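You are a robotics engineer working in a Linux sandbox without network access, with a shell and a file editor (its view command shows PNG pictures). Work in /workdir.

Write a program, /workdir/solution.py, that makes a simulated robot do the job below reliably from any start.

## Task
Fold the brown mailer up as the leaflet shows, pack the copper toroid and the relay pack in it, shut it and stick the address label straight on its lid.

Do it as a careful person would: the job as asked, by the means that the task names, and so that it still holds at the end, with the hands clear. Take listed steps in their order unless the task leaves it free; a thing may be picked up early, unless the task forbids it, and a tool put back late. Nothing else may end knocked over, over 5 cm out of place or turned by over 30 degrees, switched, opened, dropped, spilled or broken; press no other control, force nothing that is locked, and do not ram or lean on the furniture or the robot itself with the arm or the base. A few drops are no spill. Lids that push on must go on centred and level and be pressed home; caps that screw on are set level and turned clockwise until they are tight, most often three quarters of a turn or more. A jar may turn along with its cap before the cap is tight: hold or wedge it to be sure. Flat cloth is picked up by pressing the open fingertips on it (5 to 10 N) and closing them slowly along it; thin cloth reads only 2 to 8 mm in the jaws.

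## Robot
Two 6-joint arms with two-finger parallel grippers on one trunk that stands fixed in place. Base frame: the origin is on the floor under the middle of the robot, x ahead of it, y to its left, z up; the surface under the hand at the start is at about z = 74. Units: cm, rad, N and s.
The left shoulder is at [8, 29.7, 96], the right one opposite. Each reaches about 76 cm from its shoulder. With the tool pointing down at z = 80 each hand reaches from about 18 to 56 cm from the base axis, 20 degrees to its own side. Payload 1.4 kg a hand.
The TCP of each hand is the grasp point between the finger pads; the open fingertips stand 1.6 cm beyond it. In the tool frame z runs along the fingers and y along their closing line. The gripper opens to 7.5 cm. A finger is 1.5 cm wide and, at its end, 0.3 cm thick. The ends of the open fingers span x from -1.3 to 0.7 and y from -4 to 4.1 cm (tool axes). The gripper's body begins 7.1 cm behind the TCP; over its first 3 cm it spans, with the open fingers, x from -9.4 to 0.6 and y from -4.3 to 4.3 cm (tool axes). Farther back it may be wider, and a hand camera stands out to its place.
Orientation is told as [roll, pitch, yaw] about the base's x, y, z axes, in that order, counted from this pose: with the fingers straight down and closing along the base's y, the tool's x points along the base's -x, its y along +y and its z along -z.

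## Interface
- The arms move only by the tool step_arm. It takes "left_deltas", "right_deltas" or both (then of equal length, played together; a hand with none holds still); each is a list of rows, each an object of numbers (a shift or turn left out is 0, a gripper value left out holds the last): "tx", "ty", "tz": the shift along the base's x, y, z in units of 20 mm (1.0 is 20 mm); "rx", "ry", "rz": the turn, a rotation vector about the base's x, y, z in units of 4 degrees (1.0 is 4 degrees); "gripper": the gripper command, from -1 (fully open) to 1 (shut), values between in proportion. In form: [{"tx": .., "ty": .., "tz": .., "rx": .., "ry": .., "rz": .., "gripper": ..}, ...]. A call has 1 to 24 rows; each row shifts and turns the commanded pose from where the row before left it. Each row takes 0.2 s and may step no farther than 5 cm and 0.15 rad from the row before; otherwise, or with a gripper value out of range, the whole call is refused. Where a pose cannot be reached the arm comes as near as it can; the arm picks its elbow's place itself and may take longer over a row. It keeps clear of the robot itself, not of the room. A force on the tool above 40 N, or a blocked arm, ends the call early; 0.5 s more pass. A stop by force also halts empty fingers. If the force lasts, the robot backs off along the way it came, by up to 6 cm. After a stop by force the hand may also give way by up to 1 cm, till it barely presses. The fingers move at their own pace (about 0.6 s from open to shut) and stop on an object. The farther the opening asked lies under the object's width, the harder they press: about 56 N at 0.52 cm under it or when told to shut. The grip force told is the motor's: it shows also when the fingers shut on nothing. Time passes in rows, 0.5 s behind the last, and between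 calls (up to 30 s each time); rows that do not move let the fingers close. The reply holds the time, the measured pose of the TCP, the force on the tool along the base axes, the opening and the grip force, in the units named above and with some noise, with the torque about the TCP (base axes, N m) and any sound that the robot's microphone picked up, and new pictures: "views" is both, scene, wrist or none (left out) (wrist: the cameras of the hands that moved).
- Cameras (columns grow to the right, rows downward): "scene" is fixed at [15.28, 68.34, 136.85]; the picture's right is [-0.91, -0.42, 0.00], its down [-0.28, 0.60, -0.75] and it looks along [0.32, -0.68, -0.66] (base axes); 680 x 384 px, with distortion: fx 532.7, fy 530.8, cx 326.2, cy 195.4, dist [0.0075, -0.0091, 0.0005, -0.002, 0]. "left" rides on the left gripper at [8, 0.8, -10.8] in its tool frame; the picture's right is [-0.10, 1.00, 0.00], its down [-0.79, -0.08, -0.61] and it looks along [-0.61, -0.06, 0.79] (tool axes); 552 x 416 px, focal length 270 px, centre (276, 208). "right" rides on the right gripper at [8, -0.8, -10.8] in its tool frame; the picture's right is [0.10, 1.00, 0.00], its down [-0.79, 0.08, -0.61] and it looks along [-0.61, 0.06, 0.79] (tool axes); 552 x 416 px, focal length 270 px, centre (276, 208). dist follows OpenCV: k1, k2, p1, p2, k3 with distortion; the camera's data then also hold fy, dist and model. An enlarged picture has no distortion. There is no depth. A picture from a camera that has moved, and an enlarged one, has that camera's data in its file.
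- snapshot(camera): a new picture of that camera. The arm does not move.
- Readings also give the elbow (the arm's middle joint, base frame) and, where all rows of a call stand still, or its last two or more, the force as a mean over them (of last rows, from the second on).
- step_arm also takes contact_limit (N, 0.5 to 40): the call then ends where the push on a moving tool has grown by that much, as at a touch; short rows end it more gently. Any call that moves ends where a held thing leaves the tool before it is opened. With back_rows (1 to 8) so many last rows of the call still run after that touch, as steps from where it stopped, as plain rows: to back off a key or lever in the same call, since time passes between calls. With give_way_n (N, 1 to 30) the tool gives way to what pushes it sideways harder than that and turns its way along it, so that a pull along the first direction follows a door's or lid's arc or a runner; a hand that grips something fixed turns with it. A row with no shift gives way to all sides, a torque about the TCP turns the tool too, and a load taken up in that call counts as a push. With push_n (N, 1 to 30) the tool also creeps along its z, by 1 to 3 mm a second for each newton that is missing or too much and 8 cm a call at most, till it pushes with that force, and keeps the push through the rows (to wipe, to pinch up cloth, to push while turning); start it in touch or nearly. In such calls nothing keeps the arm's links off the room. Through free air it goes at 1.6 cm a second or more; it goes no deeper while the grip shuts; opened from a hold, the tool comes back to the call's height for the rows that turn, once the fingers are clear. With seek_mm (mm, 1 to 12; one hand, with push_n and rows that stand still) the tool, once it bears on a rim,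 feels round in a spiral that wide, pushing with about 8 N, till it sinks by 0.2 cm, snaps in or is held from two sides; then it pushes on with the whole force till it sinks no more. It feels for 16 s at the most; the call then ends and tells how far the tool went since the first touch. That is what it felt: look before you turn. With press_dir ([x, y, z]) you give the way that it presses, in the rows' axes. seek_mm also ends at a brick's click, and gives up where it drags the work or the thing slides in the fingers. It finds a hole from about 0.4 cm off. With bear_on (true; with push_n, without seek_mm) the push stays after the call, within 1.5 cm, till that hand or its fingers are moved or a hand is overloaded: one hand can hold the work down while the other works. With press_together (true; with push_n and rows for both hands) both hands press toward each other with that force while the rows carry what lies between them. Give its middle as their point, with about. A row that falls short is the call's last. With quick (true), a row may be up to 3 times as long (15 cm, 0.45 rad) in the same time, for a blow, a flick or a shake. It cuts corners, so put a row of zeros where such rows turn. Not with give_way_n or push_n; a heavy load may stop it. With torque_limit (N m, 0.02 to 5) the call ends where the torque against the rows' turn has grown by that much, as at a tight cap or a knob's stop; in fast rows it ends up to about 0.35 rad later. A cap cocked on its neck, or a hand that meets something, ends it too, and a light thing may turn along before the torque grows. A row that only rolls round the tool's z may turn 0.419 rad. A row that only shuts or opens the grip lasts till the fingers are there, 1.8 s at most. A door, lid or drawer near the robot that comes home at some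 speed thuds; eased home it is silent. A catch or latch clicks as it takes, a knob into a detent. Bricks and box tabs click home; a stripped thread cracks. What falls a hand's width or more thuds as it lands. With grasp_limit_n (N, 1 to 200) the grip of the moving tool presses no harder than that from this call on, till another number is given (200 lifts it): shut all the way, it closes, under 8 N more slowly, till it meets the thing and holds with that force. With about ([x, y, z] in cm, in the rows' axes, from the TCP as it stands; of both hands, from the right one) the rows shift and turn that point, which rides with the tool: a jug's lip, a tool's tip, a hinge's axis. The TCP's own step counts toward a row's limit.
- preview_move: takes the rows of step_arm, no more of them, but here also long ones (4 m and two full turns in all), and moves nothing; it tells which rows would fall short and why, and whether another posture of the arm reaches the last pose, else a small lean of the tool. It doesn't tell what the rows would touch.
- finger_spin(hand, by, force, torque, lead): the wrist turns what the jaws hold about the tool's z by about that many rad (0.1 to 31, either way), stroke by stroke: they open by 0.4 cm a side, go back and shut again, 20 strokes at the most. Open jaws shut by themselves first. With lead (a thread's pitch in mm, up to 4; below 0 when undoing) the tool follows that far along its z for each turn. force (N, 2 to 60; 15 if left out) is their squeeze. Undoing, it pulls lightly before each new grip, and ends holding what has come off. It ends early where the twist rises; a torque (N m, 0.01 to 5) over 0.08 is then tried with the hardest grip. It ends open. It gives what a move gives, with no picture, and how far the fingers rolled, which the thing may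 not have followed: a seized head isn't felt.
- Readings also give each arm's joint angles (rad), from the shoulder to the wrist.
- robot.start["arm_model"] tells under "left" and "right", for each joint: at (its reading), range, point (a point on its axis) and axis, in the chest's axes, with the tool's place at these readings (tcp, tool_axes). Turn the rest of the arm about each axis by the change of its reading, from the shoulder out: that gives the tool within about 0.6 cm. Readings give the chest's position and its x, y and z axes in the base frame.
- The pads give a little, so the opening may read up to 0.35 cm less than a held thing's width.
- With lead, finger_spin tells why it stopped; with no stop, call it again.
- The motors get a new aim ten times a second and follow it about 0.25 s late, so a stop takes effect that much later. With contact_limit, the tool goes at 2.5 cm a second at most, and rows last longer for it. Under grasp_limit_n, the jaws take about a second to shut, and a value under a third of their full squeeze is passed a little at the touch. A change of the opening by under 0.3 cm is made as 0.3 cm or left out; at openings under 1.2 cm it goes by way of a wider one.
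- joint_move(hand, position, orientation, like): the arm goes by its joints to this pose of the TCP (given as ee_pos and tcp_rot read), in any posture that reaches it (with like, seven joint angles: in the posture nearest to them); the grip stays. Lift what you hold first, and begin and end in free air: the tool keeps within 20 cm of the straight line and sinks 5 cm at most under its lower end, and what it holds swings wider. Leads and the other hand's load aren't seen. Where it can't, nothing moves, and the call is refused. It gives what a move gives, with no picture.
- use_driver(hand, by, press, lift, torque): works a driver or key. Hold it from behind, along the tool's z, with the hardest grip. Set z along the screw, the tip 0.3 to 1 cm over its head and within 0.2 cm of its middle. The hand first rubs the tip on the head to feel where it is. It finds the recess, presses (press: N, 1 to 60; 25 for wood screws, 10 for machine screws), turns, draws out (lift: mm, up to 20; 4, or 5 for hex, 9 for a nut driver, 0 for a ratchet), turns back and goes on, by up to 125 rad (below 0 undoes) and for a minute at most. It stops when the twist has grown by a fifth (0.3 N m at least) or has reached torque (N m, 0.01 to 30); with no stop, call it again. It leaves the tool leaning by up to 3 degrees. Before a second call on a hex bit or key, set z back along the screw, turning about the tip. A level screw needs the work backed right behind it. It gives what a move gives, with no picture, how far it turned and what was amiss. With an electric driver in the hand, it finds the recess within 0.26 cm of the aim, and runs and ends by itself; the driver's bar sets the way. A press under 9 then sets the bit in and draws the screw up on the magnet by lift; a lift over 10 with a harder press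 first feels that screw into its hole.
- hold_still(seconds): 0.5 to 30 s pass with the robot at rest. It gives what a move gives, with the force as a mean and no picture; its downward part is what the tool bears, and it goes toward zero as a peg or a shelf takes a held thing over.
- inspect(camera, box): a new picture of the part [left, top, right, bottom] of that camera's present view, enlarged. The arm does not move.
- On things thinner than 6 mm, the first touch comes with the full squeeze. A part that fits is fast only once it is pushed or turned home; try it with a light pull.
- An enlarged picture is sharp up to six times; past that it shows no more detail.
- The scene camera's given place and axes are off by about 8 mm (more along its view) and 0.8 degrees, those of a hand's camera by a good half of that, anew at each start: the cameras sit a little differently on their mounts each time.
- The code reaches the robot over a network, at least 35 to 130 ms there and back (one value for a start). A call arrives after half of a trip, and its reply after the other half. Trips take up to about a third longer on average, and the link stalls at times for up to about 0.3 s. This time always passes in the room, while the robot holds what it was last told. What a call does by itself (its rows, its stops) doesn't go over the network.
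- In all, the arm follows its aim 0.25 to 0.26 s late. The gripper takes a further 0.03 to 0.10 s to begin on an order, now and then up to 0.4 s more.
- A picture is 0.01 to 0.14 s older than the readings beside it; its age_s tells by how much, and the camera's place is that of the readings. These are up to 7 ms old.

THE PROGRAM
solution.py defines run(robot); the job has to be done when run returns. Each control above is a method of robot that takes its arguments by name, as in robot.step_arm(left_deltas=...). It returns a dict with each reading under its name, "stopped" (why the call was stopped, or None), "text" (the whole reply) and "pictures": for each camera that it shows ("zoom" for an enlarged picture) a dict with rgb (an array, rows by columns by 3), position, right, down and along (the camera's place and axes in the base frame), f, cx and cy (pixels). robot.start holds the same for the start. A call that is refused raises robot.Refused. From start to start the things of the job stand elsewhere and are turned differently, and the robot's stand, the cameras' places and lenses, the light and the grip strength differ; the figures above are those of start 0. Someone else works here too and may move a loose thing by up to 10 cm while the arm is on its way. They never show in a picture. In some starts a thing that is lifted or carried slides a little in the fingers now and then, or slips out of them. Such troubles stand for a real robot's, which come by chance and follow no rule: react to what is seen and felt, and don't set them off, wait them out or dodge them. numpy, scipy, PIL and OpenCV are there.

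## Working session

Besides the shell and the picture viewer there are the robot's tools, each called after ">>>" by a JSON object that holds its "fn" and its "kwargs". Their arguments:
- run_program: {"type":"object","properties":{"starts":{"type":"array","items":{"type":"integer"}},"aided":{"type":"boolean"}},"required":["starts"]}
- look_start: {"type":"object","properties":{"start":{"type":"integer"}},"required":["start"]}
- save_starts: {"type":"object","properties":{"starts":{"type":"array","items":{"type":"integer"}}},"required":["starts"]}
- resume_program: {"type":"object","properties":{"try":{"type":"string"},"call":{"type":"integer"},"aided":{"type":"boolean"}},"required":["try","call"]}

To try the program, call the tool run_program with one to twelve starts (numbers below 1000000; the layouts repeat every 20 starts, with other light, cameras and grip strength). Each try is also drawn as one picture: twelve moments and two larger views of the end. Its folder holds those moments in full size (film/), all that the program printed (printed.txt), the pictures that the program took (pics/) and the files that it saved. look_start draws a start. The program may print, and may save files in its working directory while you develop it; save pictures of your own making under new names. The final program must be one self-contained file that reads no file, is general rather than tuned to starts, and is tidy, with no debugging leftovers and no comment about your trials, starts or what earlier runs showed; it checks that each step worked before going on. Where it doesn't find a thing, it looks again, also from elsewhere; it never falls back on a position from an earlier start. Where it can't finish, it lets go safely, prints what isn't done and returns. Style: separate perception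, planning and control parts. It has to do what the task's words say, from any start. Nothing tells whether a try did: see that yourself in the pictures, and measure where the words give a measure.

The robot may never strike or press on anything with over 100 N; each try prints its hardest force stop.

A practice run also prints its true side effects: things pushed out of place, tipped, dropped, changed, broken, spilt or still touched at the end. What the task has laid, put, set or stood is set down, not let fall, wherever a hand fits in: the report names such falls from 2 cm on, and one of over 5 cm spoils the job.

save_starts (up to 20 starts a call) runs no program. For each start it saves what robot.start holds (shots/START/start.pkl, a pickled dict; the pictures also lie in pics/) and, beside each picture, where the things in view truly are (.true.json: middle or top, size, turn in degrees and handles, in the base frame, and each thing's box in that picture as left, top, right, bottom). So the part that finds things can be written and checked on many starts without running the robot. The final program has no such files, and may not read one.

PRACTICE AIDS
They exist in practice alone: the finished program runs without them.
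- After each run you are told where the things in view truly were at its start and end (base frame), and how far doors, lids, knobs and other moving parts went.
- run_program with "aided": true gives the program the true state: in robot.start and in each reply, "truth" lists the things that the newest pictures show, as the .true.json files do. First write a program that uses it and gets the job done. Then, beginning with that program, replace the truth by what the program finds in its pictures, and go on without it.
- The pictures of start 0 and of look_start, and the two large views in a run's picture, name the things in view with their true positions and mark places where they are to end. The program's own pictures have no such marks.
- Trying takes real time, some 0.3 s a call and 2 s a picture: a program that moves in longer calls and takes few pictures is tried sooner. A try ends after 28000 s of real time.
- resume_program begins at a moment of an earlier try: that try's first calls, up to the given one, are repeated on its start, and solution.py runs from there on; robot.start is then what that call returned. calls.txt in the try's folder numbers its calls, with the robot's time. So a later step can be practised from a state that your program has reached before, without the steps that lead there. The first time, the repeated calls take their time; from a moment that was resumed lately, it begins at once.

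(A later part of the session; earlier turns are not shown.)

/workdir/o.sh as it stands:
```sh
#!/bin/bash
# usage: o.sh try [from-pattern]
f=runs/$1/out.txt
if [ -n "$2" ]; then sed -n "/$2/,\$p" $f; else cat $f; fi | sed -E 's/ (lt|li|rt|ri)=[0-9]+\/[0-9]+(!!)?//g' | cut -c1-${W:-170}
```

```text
truly, at the end (base frame, cm): brown mailer middle [32.0, 13.4, 74.2], turned -79.0 degrees; copper toroid middle [50.4, 44.3, 74.8], turned -69.0 degrees; brown mailer inside top [32.4, 13.5, 74.3], turned -79.0 degrees; address label middle [40.9, -35.9, 81.6], turned -113.0 degrees; brown mailer left back ear middle [37.0, 25.1, 74.2], turned to 0.4 degrees (shut 90.0, open 0.0); brown mailer left wall top middle [29.1, 27.9, 74.2], turned to -0.1 degrees (shut 90.0, open 0.0); brown mailer left outer wall middle [29.7, 24.9, 74.2], turned to 0.2 degrees (shut 90.0, open 0.0); label feeder middle [46.2, -38.1, 77.7], turned -113.0 degrees; brown mailer left inner wall middle [28.5, 30.9, 74.2], turned to 0.0 degrees (shut 90.0, open 0.0); brown mailer left lid wing middle [44.3, 25.8, 74.2], turned to 0.4 degrees (shut 90.0, open 0.0); brown mailer back wall middle [39.2, 14.9, 74.2], turned to -0.0 degrees (shut 90.0, open 0.0); brown mailer left front ear middle [22.9, 22.3, 74.3], turned to 0.5 degrees (shut 90.0, open 0.0); brown mailer lid middle [46.3, 16.3, 74.2], turned to -0.0 degrees (shut 90.0, open 0.0); brown mailer tuck flap middle [53.0, 17.6, 74.2], turned to 0.6 degrees (shut 90.0, open 0.0); brown mailer front wall middle [24.8, 12.0, 74.3], turned to 3.3 degrees (shut 90.0, open 0.0); brown mailer right back ear middle [41.1, 4.6, 74.2], turned to 0.9 degrees (shut 90.0, open 0.0)
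truly, parts that move: brown mailer left front ear turns from 90 (shut) to 0 (open) degrees: -0 at the start, -0 to 0.6 on the way, 0.5 at the end; brown mailer left outer wall turns from 90 (shut) to 0 (open) degrees: -0 at the start, -0 to 0.2 on the way, 0.2 at the end; brown mailer left wall top turns from 90 (shut) to 0 (open) degrees: -0 at the start, -0.1 to -0 on the way, -0.1 at the end; brown mailer front wall turns from 90 (shut) to 0 (open) degrees: 0 at the start, 0 to 10.8 on the way, 3.3 at the end; brown mailer left inner wall turns from 90 (shut) to 0 (open) degrees: -0 at the start, -0 to -0 on the way, 0 at the end; brown mailer left back ear turns from 90 (shut) to 0 (open) degrees: 0 at the start, 0 to 0.5 on the way, 0.4 at the end; brown mailer back wall turns from 90 (shut) to 0 (open) degrees: -0 at the start, -0.1 to -0 on the way, -0 at the end; brown mailer tuck flap turns from 90 (shut) to 0 (open) degrees: -0 at the start, -0 to 0.7 on the way, 0.6 at the end

start 70: the program ran to its end; ended at 323 s after 235 calls; force stops 0; side effects: none; picture: runs/130_start70/film.png
truly, at the start (base frame, cm): brown mailer middle [25.5, -16.6, 74.1], turned -122.0 degrees; copper toroid middle [48.3, 11.3, 74.8], turned 145.0 degrees; brown mailer inside top [25.9, -16.8, 74.3], turned -122.0 degrees; relay pack middle [24.9, 3.9, 74.8], turned 35.0 degrees; address label middle [42.7, -47.8, 81.6], turned -89.0 degrees; brown mailer right back ear middle [26.0, -29.3, 74.1], turned to 0.0 degrees (shut 90.0, open 0.0); brown mailer left front ear middle [25.1, -3.9, 74.1], turned to -0.0 degrees (shut 90.0, open 0.0); brown mailer right lid wing middle [32.6, -32.5, 74.1], turned to 0.0 degrees (shut 90.0, open 0.0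); brown mailer left wall top middle [33.4, -4.1, 74.1], turned to -0.0 degrees (shut 90.0, open 0.0); brown mailer left inner wall middle [35.1, -1.5, 74.1], turned to -0.0 degrees (shut 90.0, open 0.0); brown mailer left outer wall middle [31.8, -6.7, 74.1], turned to -0.0 degrees (shut 90.0, open 0.0); brown mailer right outer wall middle [19.3, -26.4, 74.1], turned to -0.0 degrees (shut 90.0, open 0.0); brown mailer back wall middle [31.7, -20.5, 74.1], turned to -0.0 degrees (shut 90.0, open 0.0); brown mailer right wall top middle [17.6, -29.1, 74.1], turned to -0.0 degrees (shut 90.0, open 0.0); brown mailer lid middle [37.8, -24.4, 74.1], turned to -0.0 degrees (shut 90.0, open 0.0); brown mailer right inner wall middle [16.0, -31.6, 74.1], turned to -0.0 degrees (shut 90.0, open 0.0)
truly, at the end (base frame, cm): brown mailer middle [33.5, -0.9, 74.2], turned -92.0 degrees; copper toroid middle [36.1, 37.5, 74.8], turned 174.0 degrees; brown mailer inside top [33.9, -0.9, 74.3], turned -92.0 degrees; relay pack middle [20.7, 7.9, 74.8], turned 67.0 degrees; address label middle [42.7, -47.8, 81.6], turned -89.0 degrees; brown mailer right inner wall middle [33.0, -18.7, 74.2], turned to -0.1 degrees (shut 90.0, open 0.0); brown mailer left inner wall middle [34.0, 16.9, 74.2], turned to -0.0 degrees (shut 90.0, open 0.0); brown mailer right wall top middle [33.0, -15.7, 74.2], turned to -0.1 degrees (shut 90.0, open 0.0); brown mailer left wall top middle [33.9, 13.9, 74.2], turned to -0.0 degrees (shut 90.0, open 0.0); label feeder middle [48.4, -47.7, 77.7], turned -89.0 degrees; brown mailer right outer wall middle [33.1, -12.6, 74.2], turned to 0.3 degrees (shut 90.0, open 0.0); brown mailer right back ear middle [40.4, -11.6, 74.2], turned to 1.0 degrees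 (shut 90.0, open 0.0); brown mailer left outer wall middle [33.8, 10.7, 74.2], turned to 0.2 degrees (shut 90.0, open 0.0); brown mailer left back ear middle [40.9, 9.3, 74.2], turned to 1.1 degrees (shut 90.0, open 0.0); brown mailer right front ear middle [26.0, -11.2, 74.7], turned to 0.4 degrees (shut 90.0, open 0.0); brown mailer right lid wing middle [47.7, -11.0, 74.2], turned to 0.7 degrees (shut 90.0, open 0.0)
truly, parts that move: brown mailer right back ear turns from 90 (shut) to 0 (open) degrees: 0 at the start, 0 to 1.2 on the way, 1 at the end; brown mailer left front ear turns from 90 (shut) to 0 (open) degrees: -0 at the start, -0 to 0.7 on the way, 0.7 at the end; brown mailer right lid wing turns from 90 (shut) to 0 (open) degrees: 0 at the start, 0 to 0.7 on the way, 0.7 at the end; brown mailer left wall top turns from 90 (shut) to 0 (open) degrees: -0 at the start, -0.1 to -0 on the way, -0 at the end; brown mailer left inner wall turns from 90 (shut) to 0 (open) degrees: -0 at the start, -0.1 to 0.1 on the way, -0 at the end; brown mailer left outer wall turns from 90 (shut) to 0 (open) degrees: -0 at the start, -0 to 0.7 on the way, 0.2 at the end; brown mailer right outer wall turns from 90 (shut) to 0 (open) degrees: -0 at the start, -0 to 0.5 on the way, 0.3 at the end; brown mailer back wall turns from 90 (shut) to 0 (open) degrees: -0 at the start, -0.1 to 0.1 on the way, 0 at the end

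start 71: the program ran to its end; ended at 342 s after 272 calls; force stops 0; side effects: none; picture: runs/130_start71/film.png
truly, at the start (base frame, cm): brown mailer middle [21.6, 0.2, 74.1], turned -94.0 degrees; copper toroid middle [52.8, 14.5, 74.8], turned -104.0 degrees; brown mailer inside top [22.0, 0.2, 74.3], turned -94.0 degrees; relay pack middle [43.4, 32.5, 74.8], turned -103.0 degrees; address label middle [44.0, -39.9, 81.6], turned -58.0 degrees; brown mailer left back ear middle [29.6, 10.1, 74.1], turned to 0.0 degrees (shut 90.0, open 0.0); brown mailer left outer wall middle [22.5, 11.8, 74.1], turned to -0.0 degrees (shut 90.0, open 0.0); brown mailer left wall top middle [22.7, 14.9, 74.1], turned to -0.0 degrees (shut 90.0, open 0.0); brown mailer right back ear middle [28.0, -10.8, 74.1], turned to 0.0 degrees (shut 90.0, open 0.0); brown mailer left inner wall middle [23.0, 18.0, 74.1], turned to -0.0 degrees (shut 90.0, open 0.0); brown mailer right outer wall middle [20.7, -11.4, 74.1], turned to -0.0 degrees (shut 90.0, open 0.0); brown mailer right wall top middle [20.5, -14.6, 74.1], turned to -0.0 degrees (shut 90.0, open 0.0); brown mailer back wall middle [29.0, -0.4, 74.1], turned to -0.0 degrees (shut 90.0, open 0.0); brown mailer left front ear middle [15.2, 11.2, 74.1], turned to -0.0 degrees (shut 90.0, open 0.0); brown mailer left lid wing middle [36.8, 8.8, 74.1], turned to 0.0 degrees (shut 90.0, open 0.0); brown mailer right inner wall middle [20.3, -17.6, 74.1], turned to -0.0 degrees (shut 90.0, open 0.0)
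truly, at the end (base frame, cm): brown mailer middle [33.3, 3.5, 74.2], turned -91.0 degrees; copper toroid middle [35.5, 38.3, 74.8], turned -104.0 degrees; brown mailer inside top [33.7, 3.5, 74.3], turned -91.0 degrees; relay pack middle [43.4, 32.5, 74.8], turned -103.0 degrees; address label middle [44.0, -39.9, 81.6], turned -58.0 degrees; label feeder middle [48.8, -36.9, 77.7], turned -58.0 degrees; brown mailer left inner wall middle [33.5, 21.4, 74.2], turned to 0.2 degrees (shut 90.0, open 0.0); brown mailer left wall top middle [33.5, 18.3, 74.2], turned to -0.2 degrees (shut 90.0, open 0.0); brown mailer right inner wall middle [33.1, -14.3, 74.2], turned to 0.2 degrees (shut 90.0, open 0.0); brown mailer left outer wall middle [33.4, 15.2, 74.2], turned to 0.2 degrees (shut 90.0, open 0.0); brown mailer left back ear middle [40.6, 13.9, 74.2], turned to 0.6 degrees (shut 90.0, open 0.0); brown mailer right wall top middle [33.1, -11.2, 74.2], turned to -0.2 degrees (shut 90.0, open 0.0); brown mailer left front ear middle [26.2, 14.1, 74.5], turned to 0.3 degrees (shut 90.0, open 0.0); brown mailer left lid wing middle [47.9, 13.1, 74.2], turned to 0.4 degrees (shut 90.0, open 0.0); brown mailer right outer wall middle [33.1, -8.1, 74.2], turned to 0.5 degrees (shut 90.0, open 0.0); brown mailer right back ear middle [40.4, -7.0, 74.2], turned to 0.5 degrees (shut 90.0, open 0.0)
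truly, parts that move: brown mailer left back ear turns from 90 (shut) to 0 (open) degrees: 0 at the start, 0 to 0.7 on the way, 0.6 at the end; brown mailer left outer wall turns from 90 (shut) to 0 (open) degrees: -0 at the start, -0 to 0.3 on the way, 0.2 at the end; brown mailer left wall top turns from 90 (shut) to 0 (open) degrees: -0 at the start, -0.4 to -0 on the way, -0.2 at the end; brown mailer right back ear turns from 90 (shut) to 0 (open) degrees: 0 at the start, 0 to 0.5 on the way, 0.5 at the end; brown mailer left inner wall turns from 90 (shut) to 0 (open) degrees: -0 at the start, -0 to 0.4 on the way, 0.2 at the end; brown mailer right outer wall turns from 90 (shut) to 0 (open) degrees: -0 at the start, -0 to 0.5 on the way, 0.5 at the end; brown mailer right wall top turns from 90 (shut) to 0 (open) degrees: -0 at the start, -0.4 to -0 on the way, -0.2 at the end; brown mailer back wall turns from 90 (shut) to 0 (open) degrees: -0 at the start, -0 to 0.1 on the way, 0 at the end

start 72: the program ran to its end; ended at 574 s after 406 calls; force stops 1, the hardest at 40 N; side effects: none; picture: runs/130_start72/film.png
truly, at the start (base frame, cm): brown mailer middle [23.6, -9.1, 74.1], turned -89.0 degrees; copper toroid middle [41.9, 17.2, 74.8], turned -102.0 degrees; brown mailer inside top [24.0, -9.1, 74.3], turned -89.0 degrees; relay pack middle [50.2, 12.8, 74.8], turned 21.0 degrees; address label middle [32.5, -43.5, 81.6], turned -109.0 degrees; brown mailer left back ear middle [30.6, 1.5, 74.1], turned to 0.0 degrees (shut 90.0, open 0.0); brown mailer left outer wall middle [23.3, 2.5, 74.1], turned to -0.0 degrees (shut 90.0, open 0.0); brown mailer left wall top middle [23.3, 5.6, 74.1], turned to -0.0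 degrees (shut 90.0, open 0.0); brown mailer right back ear middle [31.1, -19.4, 74.1], turned to 0.0 degrees (shut 90.0, open 0.0); brown mailer left inner wall middle [23.2, 8.7, 74.1], turned to -0.0 degrees (shut 90.0, open 0.0); brown mailer right wall top middle [24.0, -23.9, 74.1], turned to -0.0 degrees (shut 90.0, open 0.0); brown mailer right inner wall middle [24.1, -27.0, 74.1], turned to -0.0 degrees (shut 90.0, open 0.0); brown mailer right outer wall middle [23.9, -20.8, 74.1], turned to -0.0 degrees (shut 90.0, open 0.0); brown mailer right lid wing middle [38.4, -18.5, 74.1], turned to 0.0 degrees (shut 90.0, open 0.0); brown mailer left lid wing middle [37.9, 0.9, 74.1], turned to 0.0 degrees (shut 90.0, open 0.0); brown mailer left front ear middle [16.2, 1.1, 74.1], turned to -0.0 degrees (shut 90.0, open 0.0)
truly, at the end (base frame, cm): brown mailer middle [39.2, 11.7, 74.2], turned -93.0 degrees; copper toroid middle [27.6, 45.1, 74.8], turned -64.0 degrees; brown mailer inside top [39.6, 11.7, 74.3], turned -93.0 degrees; relay pack middle [39.4, 45.0, 74.8], turned 2.0 degrees; address label middle [32.5, -43.5, 81.6], turned -109.0 degrees; brown mailer left front ear middle [34.8, 22.5, 76.7], turned to -1.0 degrees (shut 90.0, open 0.0); brown mailer left inner wall middle [40.2, 29.5, 74.2], turned to -0.0 degrees (shut 90.0, open 0.0); brown mailer left wall top middle [40.1, 26.5, 74.2], turned to -0.1 degrees (shut 90.0, open 0.0); brown mailer left outer wall middle [39.9, 23.4, 74.2], turned to 0.1 degrees (shut 90.0, open 0.0); label feeder middle [37.9, -45.4, 77.7], turned -109.0 degrees; brown mailer left back ear middle [47.0, 21.7, 74.2], turned to 0.3 degrees (shut 90.0, open 0.0); brown mailer front wall middle [34.2, 12.0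, 76.9], turned to 80.1 degrees (shut 90.0, open 0.0); brown mailer left lid wing middle [54.2, 20.6, 74.2], turned to 0.2 degrees (shut 90.0, open 0.0); brown mailer back wall middle [46.5, 11.3, 74.1], turned to 0.0 degrees (shut 90.0, open 0.0); brown mailer lid middle [53.7, 10.9, 74.2], turned to 0.0 degrees (shut 90.0, open 0.0); brown mailer right inner wall middle [38.1, -6.1, 74.2], turned to 0.3 degrees (shut 90.0, open 0.0)
truly, parts that move: brown mailer left back ear turns from 90 (shut) to 0 (open) degrees: 0 at the start, 0 to 0.3 on the way, 0.3 at the end; brown mailer left outer wall turns from 90 (shut) to 0 (open) degrees: -0 at the start, -0 to 0.4 on the way, 0.1 at the end; brown mailer left wall top turns from 90 (shut) to 0 (open) degrees: -0 at the start, -0.1 to -0 on the way, -0.1 at the end; brown mailer right back ear turns from 90 (shut) to 0 (open) degrees: 0 at the start, 0 to 0.8 on the way, 0.8 at the end; brown mailer left inner wall turns from 90 (shut) to 0 (open) degrees: -0 at the start, -0 to -0 on the way, -0 at the end; brown mailer right wall top turns from 90 (shut) to 0 (open) degrees: -0 at the start, -0.4 to 0.4 on the way, 0.4 at the end; brown mailer right inner wall turns from 90 (shut) to 0 (open) degrees: -0 at the start, -0 to 0.5 on the way, 0.3 at the end; brown mailer right outer wall turns from 90 (shut) to 0 (open) degrees: -0 at the start, -0.1 to 0.4 on the way, -0 at the end

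start 76: the program ran to its end; ended at 355 s after 243 calls; force stops 2, the hardest at 40 N; side effects: none; picture: runs/130_start76/film.png
truly, at the start (base frame, cm): brown mailer middle [23.1, -3.7, 74.1], turned -99.0 degrees; copper toroid middle [50.1, 19.9, 74.8], turned -89.0 degrees; brown mailer inside top [23.5, -3.7, 74.3], turned -99.0 degrees; relay pack middle [45.8, 32.9, 74.8], turned 64.0 degrees; address label middle [26.5, -45.5, 81.6], turned -69.0 degrees; brown mailer right back ear middle [28.7, -15.1, 74.1], turned to 0.0 degrees (shut 90.0, open 0.0); brown mailer right lid wing middle [36.0, -15.5, 74.1], turned to 0.0 degrees (shut 90.0, open 0.0); brown mailer back wall middle [30.4, -4.8, 74.1], turned to -0.0 degrees (shut 90.0, open 0.0); brown mailer lid middle [37.5, -5.9, 74.1], turned to -0.0 degrees (shut 90.0, open 0.0); brown mailer right outer wall middle [21.4, -15.2, 74.1], turned to -0.0 degrees (shut 90.0, open 0.0); brown mailer right wall top middle [20.9, -18.3, 74.1], turned to -0.0 degrees (shut 90.0, open 0.0); brown mailer left back ear middle [31.8, 5.6, 74.1], turned to 0.0 degrees (shut 90.0, open 0.0); brown mailer left wall top middle [25.4, 10.9, 74.1], turned to -0.0 degrees (shut 90.0, open 0.0); brown mailer left inner wall middle [25.8, 13.9, 74.1], turned to -0.0 degrees (shut 90.0, open 0.0); brown mailer left outer wall middle [24.9, 7.8, 74.1], turned to -0.0 degrees (shut 90.0, open 0.0); brown mailer right inner wall middle [20.4, -21.3, 74.1], turned to -0.0 degrees (shut 90.0, open 0.0)
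truly, at the end (base frame, cm): brown mailer middle [34.7, 15.0, 74.2], turned -93.0 degrees; copper toroid middle [25.8, 45.5, 74.8], turned -84.0 degrees; brown mailer inside top [35.1, 15.0, 74.3], turned -93.0 degrees; relay pack middle [49.8, 45.3, 74.8], turned -1.0 degrees; address label middle [26.5, -45.5, 81.6], turned -69.0 degrees; brown mailer left wall top middle [35.5, 29.8, 74.2], turned to -0.1 degrees (shut 90.0, open 0.0); brown mailer left inner wall middle [35.6, 32.8, 74.2], turned to 0.1 degrees (shut 90.0, open 0.0); brown mailer left outer wall middle [35.3, 26.6, 74.2], turned to 0.5 degrees (shut 90.0, open 0.0); label feeder middle [31.8, -43.5, 77.7], turned -69.0 degrees; brown mailer left back ear middle [42.4, 25.0, 74.2], turned to 0.4 degrees (shut 90.0, open 0.0); brown mailer left front ear middle [28.1, 25.8, 74.2], turned to 0.1 degrees (shut 90.0, open 0.0); brown mailer left lid wing middle [49.7, 23.9, 74.2], turned to 0.0 degrees (shut 90.0, open 0.0); brown mailer back wall middle [42.0, 14.6, 74.1], turned to 0.0 degrees (shut 90.0, open 0.0); brown mailer front wall middle [27.4, 15.4, 74.2], turned to 0.2 degrees (shut 90.0, open 0.0); brown mailer lid middle [49.2, 14.2, 74.2], turned to 0.1 degrees (shut 90.0, open 0.0); brown mailer tuck flap middle [56.0, 13.9, 74.2], turned to -0.0 degrees (shut 90.0, open 0.0)
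truly, parts that move: brown mailer right back ear turns from 90 (shut) to 0 (open) degrees: 0 at the start, 0 to 0.3 on the way, 0.3 at the end; brown mailer right lid wing turns from 90 (shut) to 0 (open) degrees: 0 at the start, 0 to 0 on the way, 0 at the end; brown mailer back wall turns from 90 (shut) to 0 (open) degrees: -0 at the start, -0 to 0.1 on the way, 0 at the end; brown mailer lid turns from 90 (shut) to 0 (open) degrees: -0 at the start, -0.1 to 0.1 on the way, 0.1 at the end; brown mailer right outer wall turns from 90 (shut) to 0 (open) degrees: -0 at the start, -0 to 0.2 on the way, 0.1 at the end; brown mailer right wall top turns from 90 (shut) to 0 (open) degrees: -0 at the start, -0 to 0.7 on the way, 0.2 at the end; brown mailer left back ear turns from 90 (shut) to 0 (open) degrees: 0 at the start, 0 to 0.4 on the way, 0.4 at the end; brown mailer left wall top turns from 90 (shut) to 0 (open) degrees: -0 at the start, -0.3 to -0 on the way, -0.1 at the end

start 78: the program ran to its end; ended at 286 s after 211 calls; force stops 0; side effects: none; picture: runs/130_start78/film.png
truly, at the start (base frame, cm): brown mailer middle [43.3, 4.7, 74.1], turned -78.0 degrees; copper toroid middle [66.2, 42.3, 74.8], turned -167.0 degrees; brown mailer inside top [43.7, 4.7, 74.3], turned -78.0 degrees; relay pack middle [69.3, 26.0, 74.8], turned -130.0 degrees; address label middle [59.8, -31.3, 81.6], turned -67.0 degrees; brown mailer right front ear middle [38.5, -7.1, 74.1], turned to -0.0 degrees (shut 90.0, open 0.0); brown mailer front wall middle [36.2, 3.1, 74.1], turned to 0.0 degrees (shut 90.0, open 0.0); brown mailer right outer wall middle [45.8, -6.7, 74.1], turned to -0.0 degrees (shut 90.0, open 0.0); brown mailer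 right wall top middle [46.5, -9.8, 74.1], turned to -0.0 degrees (shut 90.0, open 0.0); brown mailer right inner wall middle [47.1, -12.8, 74.1], turned to -0.0 degrees (shut 90.0, open 0.0); brown mailer right back ear middle [52.6, -4.0, 74.1], turned to 0.0 degrees (shut 90.0, open 0.0); brown mailer left front ear middle [34.0, 13.3, 74.1], turned to -0.0 degrees (shut 90.0, open 0.0); brown mailer back wall middle [50.5, 6.2, 74.1], turned to -0.0 degrees (shut 90.0, open 0.0); brown mailer left outer wall middle [40.8, 16.0, 74.1], turned to -0.0 degrees (shut 90.0, open 0.0); brown mailer right lid wing middle [59.6, -1.7, 74.1], turned to 0.0 degrees (shut 90.0, open 0.0); brown mailer left wall top middle [40.1, 19.1, 74.1], turned to -0.0 degrees (shut 90.0, open 0.0)
truly, at the end (base frame, cm): brown mailer middle [40.1, 3.6, 74.2], turned -76.0 degrees; copper toroid middle [36.9, 36.9, 74.8], turned 173.0 degrees; brown mailer inside top [40.5, 3.7, 74.3], turned -76.0 degrees; relay pack middle [69.3, 26.0, 74.8], turned -130.0 degrees; address label middle [59.8, -31.3, 81.6], turned -67.0 degrees; brown mailer left inner wall middle [35.7, 20.9, 74.2], turned to -0.0 degrees (shut 90.0, open 0.0); brown mailer left wall top middle [36.4, 18.0, 74.2], turned to -0.1 degrees (shut 90.0, open 0.0); brown mailer left outer wall middle [37.2, 14.9, 74.2], turned to 0.4 degrees (shut 90.0, open 0.0); brown mailer left back ear middle [44.5, 15.5, 74.2], turned to 0.3 degrees (shut 90.0, open 0.0); brown mailer left front ear middle [30.6, 12.0, 74.8], turned to 0.1 degrees (shut 90.0, open 0.0); brown mailer right inner wall middle [44.5, -13.6, 74.2], turned to -0.1 degrees (shut 90.0, open 0.0); brown mailer left lid wing middle [51.8, 16.6, 74.2], turned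 to 0.2 degrees (shut 90.0, open 0.0); brown mailer right wall top middle [43.8, -10.7, 74.2], turned to -0.2 degrees (shut 90.0, open 0.0); brown mailer right front ear middle [35.8, -8.2, 74.8], turned to 0.3 degrees (shut 90.0, open 0.0); brown mailer right outer wall middle [43.0, -7.6, 74.2], turned to 0.2 degrees (shut 90.0, open 0.0); brown mailer back wall middle [47.2, 5.5, 74.2], turned to -0.2 degrees (shut 90.0, open 0.0)
truly, parts that move: brown mailer right front ear turns from 90 (shut) to 0 (open) degrees: -0 at the start, -0 to 0.3 on the way, 0.3 at the end; brown mailer front wall turns from 90 (shut) to 0 (open) degrees: 0 at the start, 0 to 18.1 on the way, 13.5 at the end; brown mailer right outer wall turns from 90 (shut) to 0 (open) degrees: -0 at the start, -0 to 0.6 on the way, 0.2 at the end; brown mailer right wall top turns from 90 (shut) to 0 (open) degrees: -0 at the start, -0.2 to -0 on the way, -0.2 at the end; brown mailer right inner wall turns from 90 (shut) to 0 (open) degrees: -0 at the start, -0.1 to -0 on the way, -0.1 at the end; brown mailer right back ear turns from 90 (shut) to 0 (open) degrees: 0 at the start, 0 to 0.4 on the way, 0.4 at the end; brown mailer left front ear turns from 90 (shut) to 0 (open) degrees: -0 at the start, -0 to 0.1 on the way, 0.1 at the end; brown mailer back wall turns from 90 (shut) to 0 (open) degrees: -0 at the start, -0.2 to 0.1 on the way, -0.2 at the end

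start 79: the program ran to its end; ended at 211 s after 158 calls; force stops 0; side effects: none; picture: runs/130_start79/film.png
truly, at the start (base frame, cm): brown mailer middle [30.3, -0.6, 74.1], turned -69.0 degrees; copper toroid middle [32.9, 25.7, 74.8], turned -103.0 degrees; brown mailer inside top [30.7, -0.5, 74.3], turned -69.0 degrees; relay pack middle [41.0, 26.3, 74.8], turned -147.0 degrees; address label middle [34.3, -40.2, 81.6], turned -53.0 degrees; brown mailer right outer wall middle [34.5, -11.5, 74.1], turned to -0.0 degrees (shut 90.0, open 0.0); brown mailer right front ear middle [27.3, -12.9, 74.1], turned to -0.0 degrees (shut 90.0, open 0.0); brown mailer right wall top middle [35.6, -14.5, 74.1], turned to -0.0 degrees (shut 90.0, open 0.0); brown mailer right back ear middle [40.8, -7.9, 74.1], turned to 0.0 degrees (shut 90.0, open 0.0); brown mailer right inner wall middle [36.6, -17.3, 74.1], turned to -0.0 degrees (shut 90.0, open 0.0); brown mailer front wall middle [23.5, -3.2, 74.1], turned to 0.0 degrees (shut 90.0, open 0.0); brown mailer back wall middle [37.2, 2.0, 74.1], turned to -0.0 degrees (shut 90.0, open 0.0); brown mailer right lid wing middle [47.4, -4.6, 74.1], turned to 0.0 degrees (shut 90.0, open 0.0); brown mailer lid middle [44.0, 4.5, 74.1], turned to -0.0 degrees (shut 90.0, open 0.0); brown mailer left inner wall middle [24.0, 16.1, 74.1], turned to -0.0 degrees (shut 90.0, open 0.0); brown mailer left wall top middle [25.1, 13.2, 74.1], turned to -0.0 degrees (shut 90.0, open 0.0)
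truly, at the end (base frame, cm): brown mailer middle [30.3, -0.6, 74.1], turned -69.0 degrees; copper toroid middle [51.0, 45.6, 74.8], turned -101.0 degrees; brown mailer inside top [30.7, -0.5, 74.3], turned -69.0 degrees; relay pack middle [27.3, 45.6, 74.8], turned -177.0 degrees; address label middle [34.3, -40.2, 81.6], turned -53.0 degrees; label feeder middle [38.8, -36.7, 77.7], turned -53.0 degrees; brown mailer right inner wall middle [36.6, -17.3, 74.1], turned to -0.0 degrees (shut 90.0, open 0.0); brown mailer right wall top middle [35.6, -14.5, 74.1], turned to -0.0 degrees (shut 90.0, open 0.0); brown mailer left lid wing middle [40.5, 13.6, 74.1], turned to 0.0 degrees (shut 90.0, open 0.0); brown mailer left back ear middle [33.4, 11.7, 74.1], turned to 0.0 degrees (shut 90.0, open 0.0); brown mailer right outer wall middle [34.5, -11.5, 74.1], turned to -0.0 degrees (shut 90.0, open 0.0); brown mailer left inner wall middle [24.0, 16.1, 74.1], turned to -0.0 degrees (shut 90.0, open 0.0); brown mailer right front ear middle [27.3, -12.9, 74.1], turned to -0.0 degrees (shut 90.0, open 0.0); brown mailer left wall top middle [25.1, 13.2, 74.1], turned to -0.0 degrees (shut 90.0, open 0.0); brown mailer right back ear middle [40.8, -7.9, 74.1], turned to 0.0 degrees (shut 90.0, open 0.0); brown mailer left outer wall middle [26.2, 10.3, 74.1], turned to -0.0 degrees (shut 90.0, open 0.0)
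truly, parts that move: brown mailer right outer wall turns from 90 (shut) to 0 (open) degrees: -0 at the start, -0 to -0 on the way, -0 at the end; brown mailer right front ear turns from 90 (shut) to 0 (open) degrees: -0 at the start, -0 to -0 on the way, -0 at the end; brown mailer right wall top turns from 90 (shut) to 0 (open) degrees: -0 at the start, -0 to -0 on the way, -0 at the end; brown mailer right back ear turns from 90 (shut) to 0 (open) degrees: 0 at the start, 0 to 0 on the way, 0 at the end; brown mailer right inner wall turns from 90 (shut) to 0 (open) degrees: -0 at the start, -0 to -0 on the way, -0 at the end; brown mailer front wall turns from 90 (shut) to 0 (open) degrees: 0 at the start, 0 to 0 on the way, 0 at the end; brown mailer back wall turns from 90 (shut) to 0 (open) degrees: -0 at the start, -0 to -0 on the way, -0 at the end; brown mailer right lid wing turns from 90 (shut) to 0 (open) degrees: 0 at the start, 0 to 0 on the way, 0 at the end
```

```bash
cd /workdir && python3 su.py 130 && W=170 ./o.sh 130_start61 | tail -50
```

```text
== 60 t444 real477 cpu72 | calibr@21 | cleari@47 | cleari@68 | cleari@87 | front@91 mv | front@122 mv | front@155 mv | front@186 mv | front@220 mv | front@254 <<a move fell short>> | front@269 mv 9 | front@302 <<a move fell short>> 9 | front@321 <<front: it did not work out in several tries>>
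== 61 t345 real378 cpu38 | calibr@20 | cleari@44 | cleari@66 | front@70 mv mv <[100] stopped in row 3 (right hand): the arm was blocked (hand on something> <<a hand was stopped>> | front@113 <<the fingers did not catch the edge>> | front@132 | front@150 <<out of the left arm's reach>> | front@170 | front@188 | front@206 | front@224 | front@242 <<front: it did not work out in several tries>>
== 62 t355 real404 cpu56 | calibr@20 | cleari@42 | cleari@60 | front@64 mv mv mv | front@128 | front@146 3 | front@165 3 | front@182 <<a move fell short>> <[192] stopped in row 2 (left hand): the force on the tool passed its limit > 3 | front@198 3 | front@216 3 | front@234 <[244] stopped in row 5 (right hand): the force on the tool passed its limit> <<a hand was stopped>> 4 | front@252 <<front: it did not work out in several tries>>
== 64 t329 real347 cpu45 | calibr@22 | cleari@50 | cleari@70 | front@74 mv | front@107 <<a move fell short>> | front@124 <<a move fell short>> | front@142 mv <[152] stopped in row 3 (left hand): the arm was blocked (hand on something > <<a hand was stopped>> | front@161 5 | front@179 <<a move fell short>> 5 | front@197 <<a move fell short>> 5 | front@215 <<a move fell short>> 5 | front@232 <<front: it did not work out in several tries>>
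== 66 t375 real399 cpu43 | calibr@16 | cleari@38 | cleari@79 | cleari@100 | front@104 | front@122 mv | front@154 | front@172 | front@190 | front@207 <<out of the left arm's reach>> | front@227 | front@245 4 | front@262 <<front: it did not work out in several tries>>
== 67 t352 real358 cpu33 | calibr@18 | cleari@42 | cleari@62 | cleari@79 | front@83 mv mv | front@133 | front@151 | front@167 | front@185 | front@203 | front@219 3 | front@237 <<a move fell short>> <[249] stopped in row 4 (left hand): the arm was blocked (arm near the robot> 3 | front@255 <<front: it did not work out in several tries>>
== 70 t317 real340 cpu38 | calibr@16 | cleari@42 <<no room to move the relay pack>> | cleari@52 | cleari@77 | front@81 mv | front@113 | front@127 | front@141 5 | front@156 5 | front@174 5 | front@193 7 | front@212 10 | front@231 <<front: it did not work out in several tries>>
== 71 t336 real354 cpu34 | calibr@21 | cleari@49 | cleari@75 | front@79 mv <<a move fell short>> | front@110 mv 3 | front@142 3 | front@160 <<a move fell short>> 3 | front@178 mv 3 3 | front@212 6 | front@230 6 | front@249 <<a move fell short>> 6 | front@268 <<front: it did not work out in several tries>>
== 72 t567 real594 cpu66 | calibr@19 | cleari@45 | cleari@65 | cleari@86 | front@90 mv | front@123 <<a move fell short>> <[133] stopped in row 1 (left hand): the force on the tool passed its limit > | front@139 15 | front@157 <<a move fell short>> 15 | front@176 <<out of the right arm's reach>> 17 | front@197 80 | back@210 mv <<the fingers did not catch the edge>> | back@243 <<the fingers did not catch the edge>> | back@264 <<the fingers did not catch the edge>> | back@285 <<the fingers did not catch the edge>> | back@306 <<the fingers did not catch the edge>> | back@326 <<the fingers did not catch the edge>>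 | back@347 <<the fingers did not catch the edge>> | back@368 mv <<the fingers did not catch the edge>> | back@402 <<back: it did not work out in several tries>>
== 76 t348 real382 cpu47 | calibr@20 | cleari@48 | cleari@69 | cleari@88 | front@92 mv <[98] stopped in row 11 (left hand): the force on the tool passed its limit > <<a hand was stopped>> | front@107 mv <[117] stopped in row 3 (right hand): the arm was blocked (hand on something> <<a hand was stopped>> | front@130 <<the fingers did not catch the edge>> | front@149 | front@167 | front@185 | front@203 <<the fingers did not catch the edge>> | front@222 <[231] stopped in row 4 (left hand): the force on the tool passed its limit > <<a hand was stopped>> | front@239 <<front: it did not work out in several tries>>
== 78 t280 real278 cpu25 | calibr@16 | cleari@40 | cleari@64 | front@68 | front@86 | front@101 | front@118 4 | front@136 5 | front@151 7 | front@170 8 | front@188 13 | front@207 <<front: it did not work out in several tries>>
== 79 t206 real193 cpu18 | calibr@26 | cleari@54 | cleari@73 <<the fingers missed the copper toroid>> | cleari@91 <<the copper toroid slipped from the fingers>> | cleari@122 | cleari@154 <<clearing: it did not work out in several tries>>
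  look[94] box [  37.    -5.  -179.2] err [-0.1  0.1 -0.2] 
     slid[96] l tip [  3.9 -12.    0.2] w 0.00 f [9.1, 2.3, 11.7] lags [-1.3 -0.5  5.5  2.7] right [-12.5 -10.3  16.8] 
     slid[97] l tip [  5.1 -11.5   0.2] w 0.00 f [7.9, -0.1, 9.2] lags [-0.1  0.   3.   1.2] right [-6.1 -2.6 14.6] 
     slid[98] l tip [  4.9 -11.5   0.2] w 0.00 f [0.1, 0.3, 9.5] lags [-0.3  0.1 -2.  -1.5] right [-7.2 -4.2  4.2] 
     slid[99] l tip [  5.3 -11.5   0.2] w 0.00 f [1.4, -0.9, 12.1] lags [ 0.1  0.  -3.9 -2.5] right [ 0.6  1.9 11.6] 
   [100] stopped in row 3 (right hand): the arm was blocked (hand on something outside); the commanded pose is now the 
front: a hand was stopped
     trouble:  ['fold_front', 'stroke', 'prepare', '<lambda>', '_', 'move', 'slide', 'play', 'send']
  obs[113] box [  37.3    0.1 -127.9] err [0.1 0.1 0.1] 
TASK front call 113 t 158 real 194 cpu 22
  look[115] box [  37.3    0.1 -127.9] err [0.1 0.1 0.1] 
     catch[123] r tip [ 3.7 -6.8  0.5] w 5.50 f [-2.1, -3.1, 11.3] attempt 1 caught 6.8 press 11.7 
front: the fingers did not catch the edge
     trouble:  ['fold_front', 'pinch', 'catch_edge']
  obs[132] box [  37.     0.3 -127.8] err [0.1 0.1 0.2] 
TASK front call 132 t 183 real 216 cpu 24
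  look[134] box [  37.     0.3 -127.8] err [0.1 0.1 0.2] 
     catch[142] r tip [ 3.6 -7.2  0.5] w 6.55 f [-3.4, -3.1, 12.2] attempt 2 caught 6.6 press 11.5 
     rolled[143] r tip [ 3.7 -5.9  1. ] w 3.00 f [-3.7, -2.8, 12.6]  
  obs[150] box [  36.3    0.9 -128.2] err [ 0.1  0.2 -0.2] 
TASK front call 150 t 208 real 243 cpu 26
  look[152] box [  36.3    0.8 -128.2] err [ 0.1  0.1 -0.2] 
     catch[160] l tip [-3.4 -7.2  0.5] w 6.36 f [-4.5, 2.3, 16.1] attempt 1 caught 6.7 press 11.2 
     rolled[161] l tip [-3.3 -5.7  0.9] w 3.51 f [-5.9, 4.1, 12.8]  
front: out of the left arm's reach
     trouble:  ['fold_front', 'pinch', 'open_pinch', 'play', 'play', 'course']
  obs[170] box [  35.9    1.1 -128.1] err [ 0.   0.1 -0.1] 
TASK front call 170 t 236 real 270 cpu 29
  look[172] box [  35.9    1.1 -128.1] err [ 0.   0.1 -0.1] 
     catch[180] l tip [-3.3 -7.1  0.5] w 6.51 f [-2.7, 1.5, 15.5] attempt 1 caught 6.8 press 12.4 
     rolled[181] l tip [-3.2 -5.6  1. ] w 3.71 f [-5.1, 3.9, 13.2]  
  obs[188] box [  35.5    1.4 -127.9] err [0.  0.1 0.1] 
TASK front call 188 t 263 real 301 cpu 31
  look[190] box [  35.5    1.4 -127.9] err [0.  0.1 0.1] 
     catch[198] l tip [-3.4 -6.9  0.5] w 6.98 f [-3.7, 1.2, 16.2] attempt 1 caught 7.0 press 12.9 
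     rolled[199] l tip [-3.3 -5.6  1.1] w 3.94 f [-4.2, 3.5, 14.5]  
  obs[206] box [  35.     1.8 -127.6] err [ 0.   0.2 -0.6] 
TASK front call 206 t 290 real 327 cpu 33
  look[208] box [  35.     1.7 -127.6] err [ 0.   0.1 -0.6] 
     catch[216] l tip [-3.5 -7.1  0.5] w 6.79 f [-5.2, 2.2, 15.4] attempt 1 caught 6.8 press 12.5 
     rolled[217] l tip [-3.4 -5.5  0.9] w 3.35 f [-5.0, 3.9, 11.2]  
  obs[224] box [  34.4    2.2 -127.2] err [ 0.   0.2 -0.2] 
TASK front call 224 t 317 real 353 cpu 35
  look[226] box [  34.4    2.2 -127.2] err [ 0.   0.2 -0.2] 
     catch[234] l tip [-3.4 -7.1  0.6] w 6.71 f [-5.7, 1.8, 16.3] attempt 1 caught 6.9 press 12.3 
     rolled[235] l tip [-3.2 -5.2  0.7] w 2.22 f [-3.9, 1.3, 11.1]  
  obs[242] box [  33.9    2.7 -126.7] err [ 0.   0.2 -0.7] 
TASK front call 242 t 345 real 378 cpu 38
Not done: front: it did not work out in several tries
     trouble:  ['work']
```

```bash
cd /workdir && sed -n 1,125p src/35_strokes.py
```

```text
# ---------------------------------------------------------------- planning: strokes, in the mailer's frame

OPEN = 7.5
CREASE_MOMENT = 0.7  # N cm, for each cm of crease
PRESS = 20.0  # N: with which a hand holds the blank down
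FACE_SLOPE = rad(8)  # of the fingers' outer faces


class Step:
    """One row's aim for one hand: the tool's pose, the opening, and a force to push with at a point of the tool."""

    def __init__(self, target, width=None, force=None, at=(0, 0, TIP)):
        self.target, self.width, self.force, self.at = target, width, force, at

    def within(self, frame):
        return Step(frame @ self.target, self.width, None if self.force is None else frame[:3, :3] @ self.force, self.at)


def raised(tool, height):
    return pose(height * Z) @ tool


class Edge:
    """A spot on the outer edge of a panel that lies on the table, and the arc on which it rises."""

    def __init__(self, name, spot):
        _, point, self.axis, _ = PANELS[name]
        self.name, self.out = name, np.cross(Z, self.axis)
        self.moment = CREASE_MOMENT * np.ptp(PANELS[name][3] @ self.axis)
        self.length = (vec(*spot, 0) - point) @ self.out
        self.hinge = vec(*spot, CARD / 2) - self.length * self.out

    def direction(self, angle):
        return self.out * math.cos(angle) + Z * math.sin(angle)


class Pinch:
    """Raises a flat panel with one hand: one open finger stands on its parent, the other is shut on its edge,
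    and the hand rolls over the standing finger."""

    PRESS, GRIP, FIRST_ROLL = 19.0, 8.0, rad(8)
    TRIES = ((0, 0.45), (-0.8, 0.65), (0.3, 0.55), (-1.5, 0.35))  # degrees by which the standing finger is lower; gap left at the edge

    def __init__(self, edge, hand, side, slant, roll):
        self.edge, self.hand, self.roll = edge, hand, rad(roll)
        upright = aimed(Z + side * math.tan(rad(slant)), side)
        outer, self.middle = np.sign(upright[:, 1] @ edge.out) * Y, vec(0.45 * np.sign(slant), 0, TIP)
        self.catching, self.standing = self.middle + 3.73 * outer, self.middle - 3.8 * outer
        self.axes = rot(-edge.axis * (CARD + 0.03) / OPEN) @ upright
        self.stroke = [Step(raised(self.start(), 2.5), OPEN)] + self.rolling(self.start(), np.linspace(0, self.roll, 3), self.PRESS + 8)

    def start(self, angle=0.0, attempt=0):
        """The tool's pose before its fingers shut on a panel that stands at this angle."""
        tilt, gap = self.TRIES[attempt % len(self.TRIES)]
        spot = self.edge.hinge * [1, 1, 0] + self.edge.out * (self.edge.length * math.cos(angle) + gap + 0.3 * (angle > 0))
        level = placed(self.axes, spot, self.catching)
        if angle > 0:
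            return turn_about(apply(level, self.standing), self.edge.axis * 0.3 * self.edge.length * math.sin(angle) / OPEN) @ level
        return turn_about(apply(level, self.middle), self.edge.axis * rad(tilt)) @ level

    def rolling(self, start, rolls, press):
        return [Step(turn_about(apply(start, self.standing), self.edge.axis * roll) @ start, 0, -Z * press, self.standing)
                for roll in rolls]

    def fits(self, room, frame, angles):
        return room.allows(self.hand, [step.within(frame) for step in self.stroke], standing_card(frame, [angles], family(self.edge.name)))


class Press:
    """Holds the mailer down with the shut fingertips."""

    def __init__(self, axes, point, force=PRESS, width=0.0, touched=()):
        lowest = tip_corner(axes, -Z) * [1, abs(axes[2, 1]) > 0.05, 1]
        self.tool, self.force, self.width, self.touched = placed(axes, point, lowest), -Z * force, width, touched
        self.approach = raised(self.tool, 2)

    def taking(self):
        return [Step(raised(self.tool, 1))] + touch_down(self.tool, -self.force[2])

    def loosening(self):
        return []

    def leaving(self):
        return [Step(self.tool, force=-Z * press) for press in (5, 0)] + [Step(raised(self.tool, z)) for z in (0.5, 1.5, 3)]


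def leaning_axes(side, near, out, back, turn):
    """Tool axes that lean by so many degrees toward two directions, the camera being turned from the second toward the first."""
    return aimed(Z + side * math.tan(rad(out)) + near * math.tan(rad(back)), near * math.cos(rad(turn)) + side * math.sin(rad(turn)))


def presses(hand, points, frame, height=CARD, force=PRESS, touched=()):
    """Ways for one hand to press on one of these points, the more upright ones first."""
    side = frame[:3, :3].T @ Y * -SIDES[hand]
    near = frame[:3, :3].T @ -X
    leans = [(15, 15), (25, 0), (25, 25), (5, 30), (25, -15), (38, 0), (35, 25), (15, 40), (38, -20), (48, 0), (45, 30),
             (54, 0), (54, 25)]
    axes = [leaning_axes(side, near, *lean, turn) for lean in leans for turn in (45, 0, 90)]
    return [Press(a, vec(*point, height), force, 0.0, touched) for point in points for a in axes]


class Grip:
    """Holds the mailer by the faces of a panel."""

    width = 5.0

    def __init__(self, tool, touched, first, force=5, reach_in=5.0):
        """`first` is the pose in which the panel is taken."""
        self.tool, self.touched, self.first, self.force, self.reach_in = tool, touched, first, -Z * force, reach_in
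        self.approach = self.first @ pose(-reach_in * Z)

    def taking(self):
        return ([Step(blend(self.approach, self.first, share)) for share in (0.2, 0.5, 0.76, 1, 1)]
                + [Step(self.first, 0)] * 4 + self.setting())

    def setting(self):
        return [Step(blend(self.first, self.tool, share), force=self.force) for share in np.linspace(0.2, 1, 5)]

    def loosening(self):
        return [Step(self.tool, 0, self.force * 0.3)] + [Step(self.tool, self.width)] * 2

    def leaving(self):
        return [Step(self.tool @ pose(-Z * self.reach_in * k)) for k in (0.2, 0.6, 1)]
```

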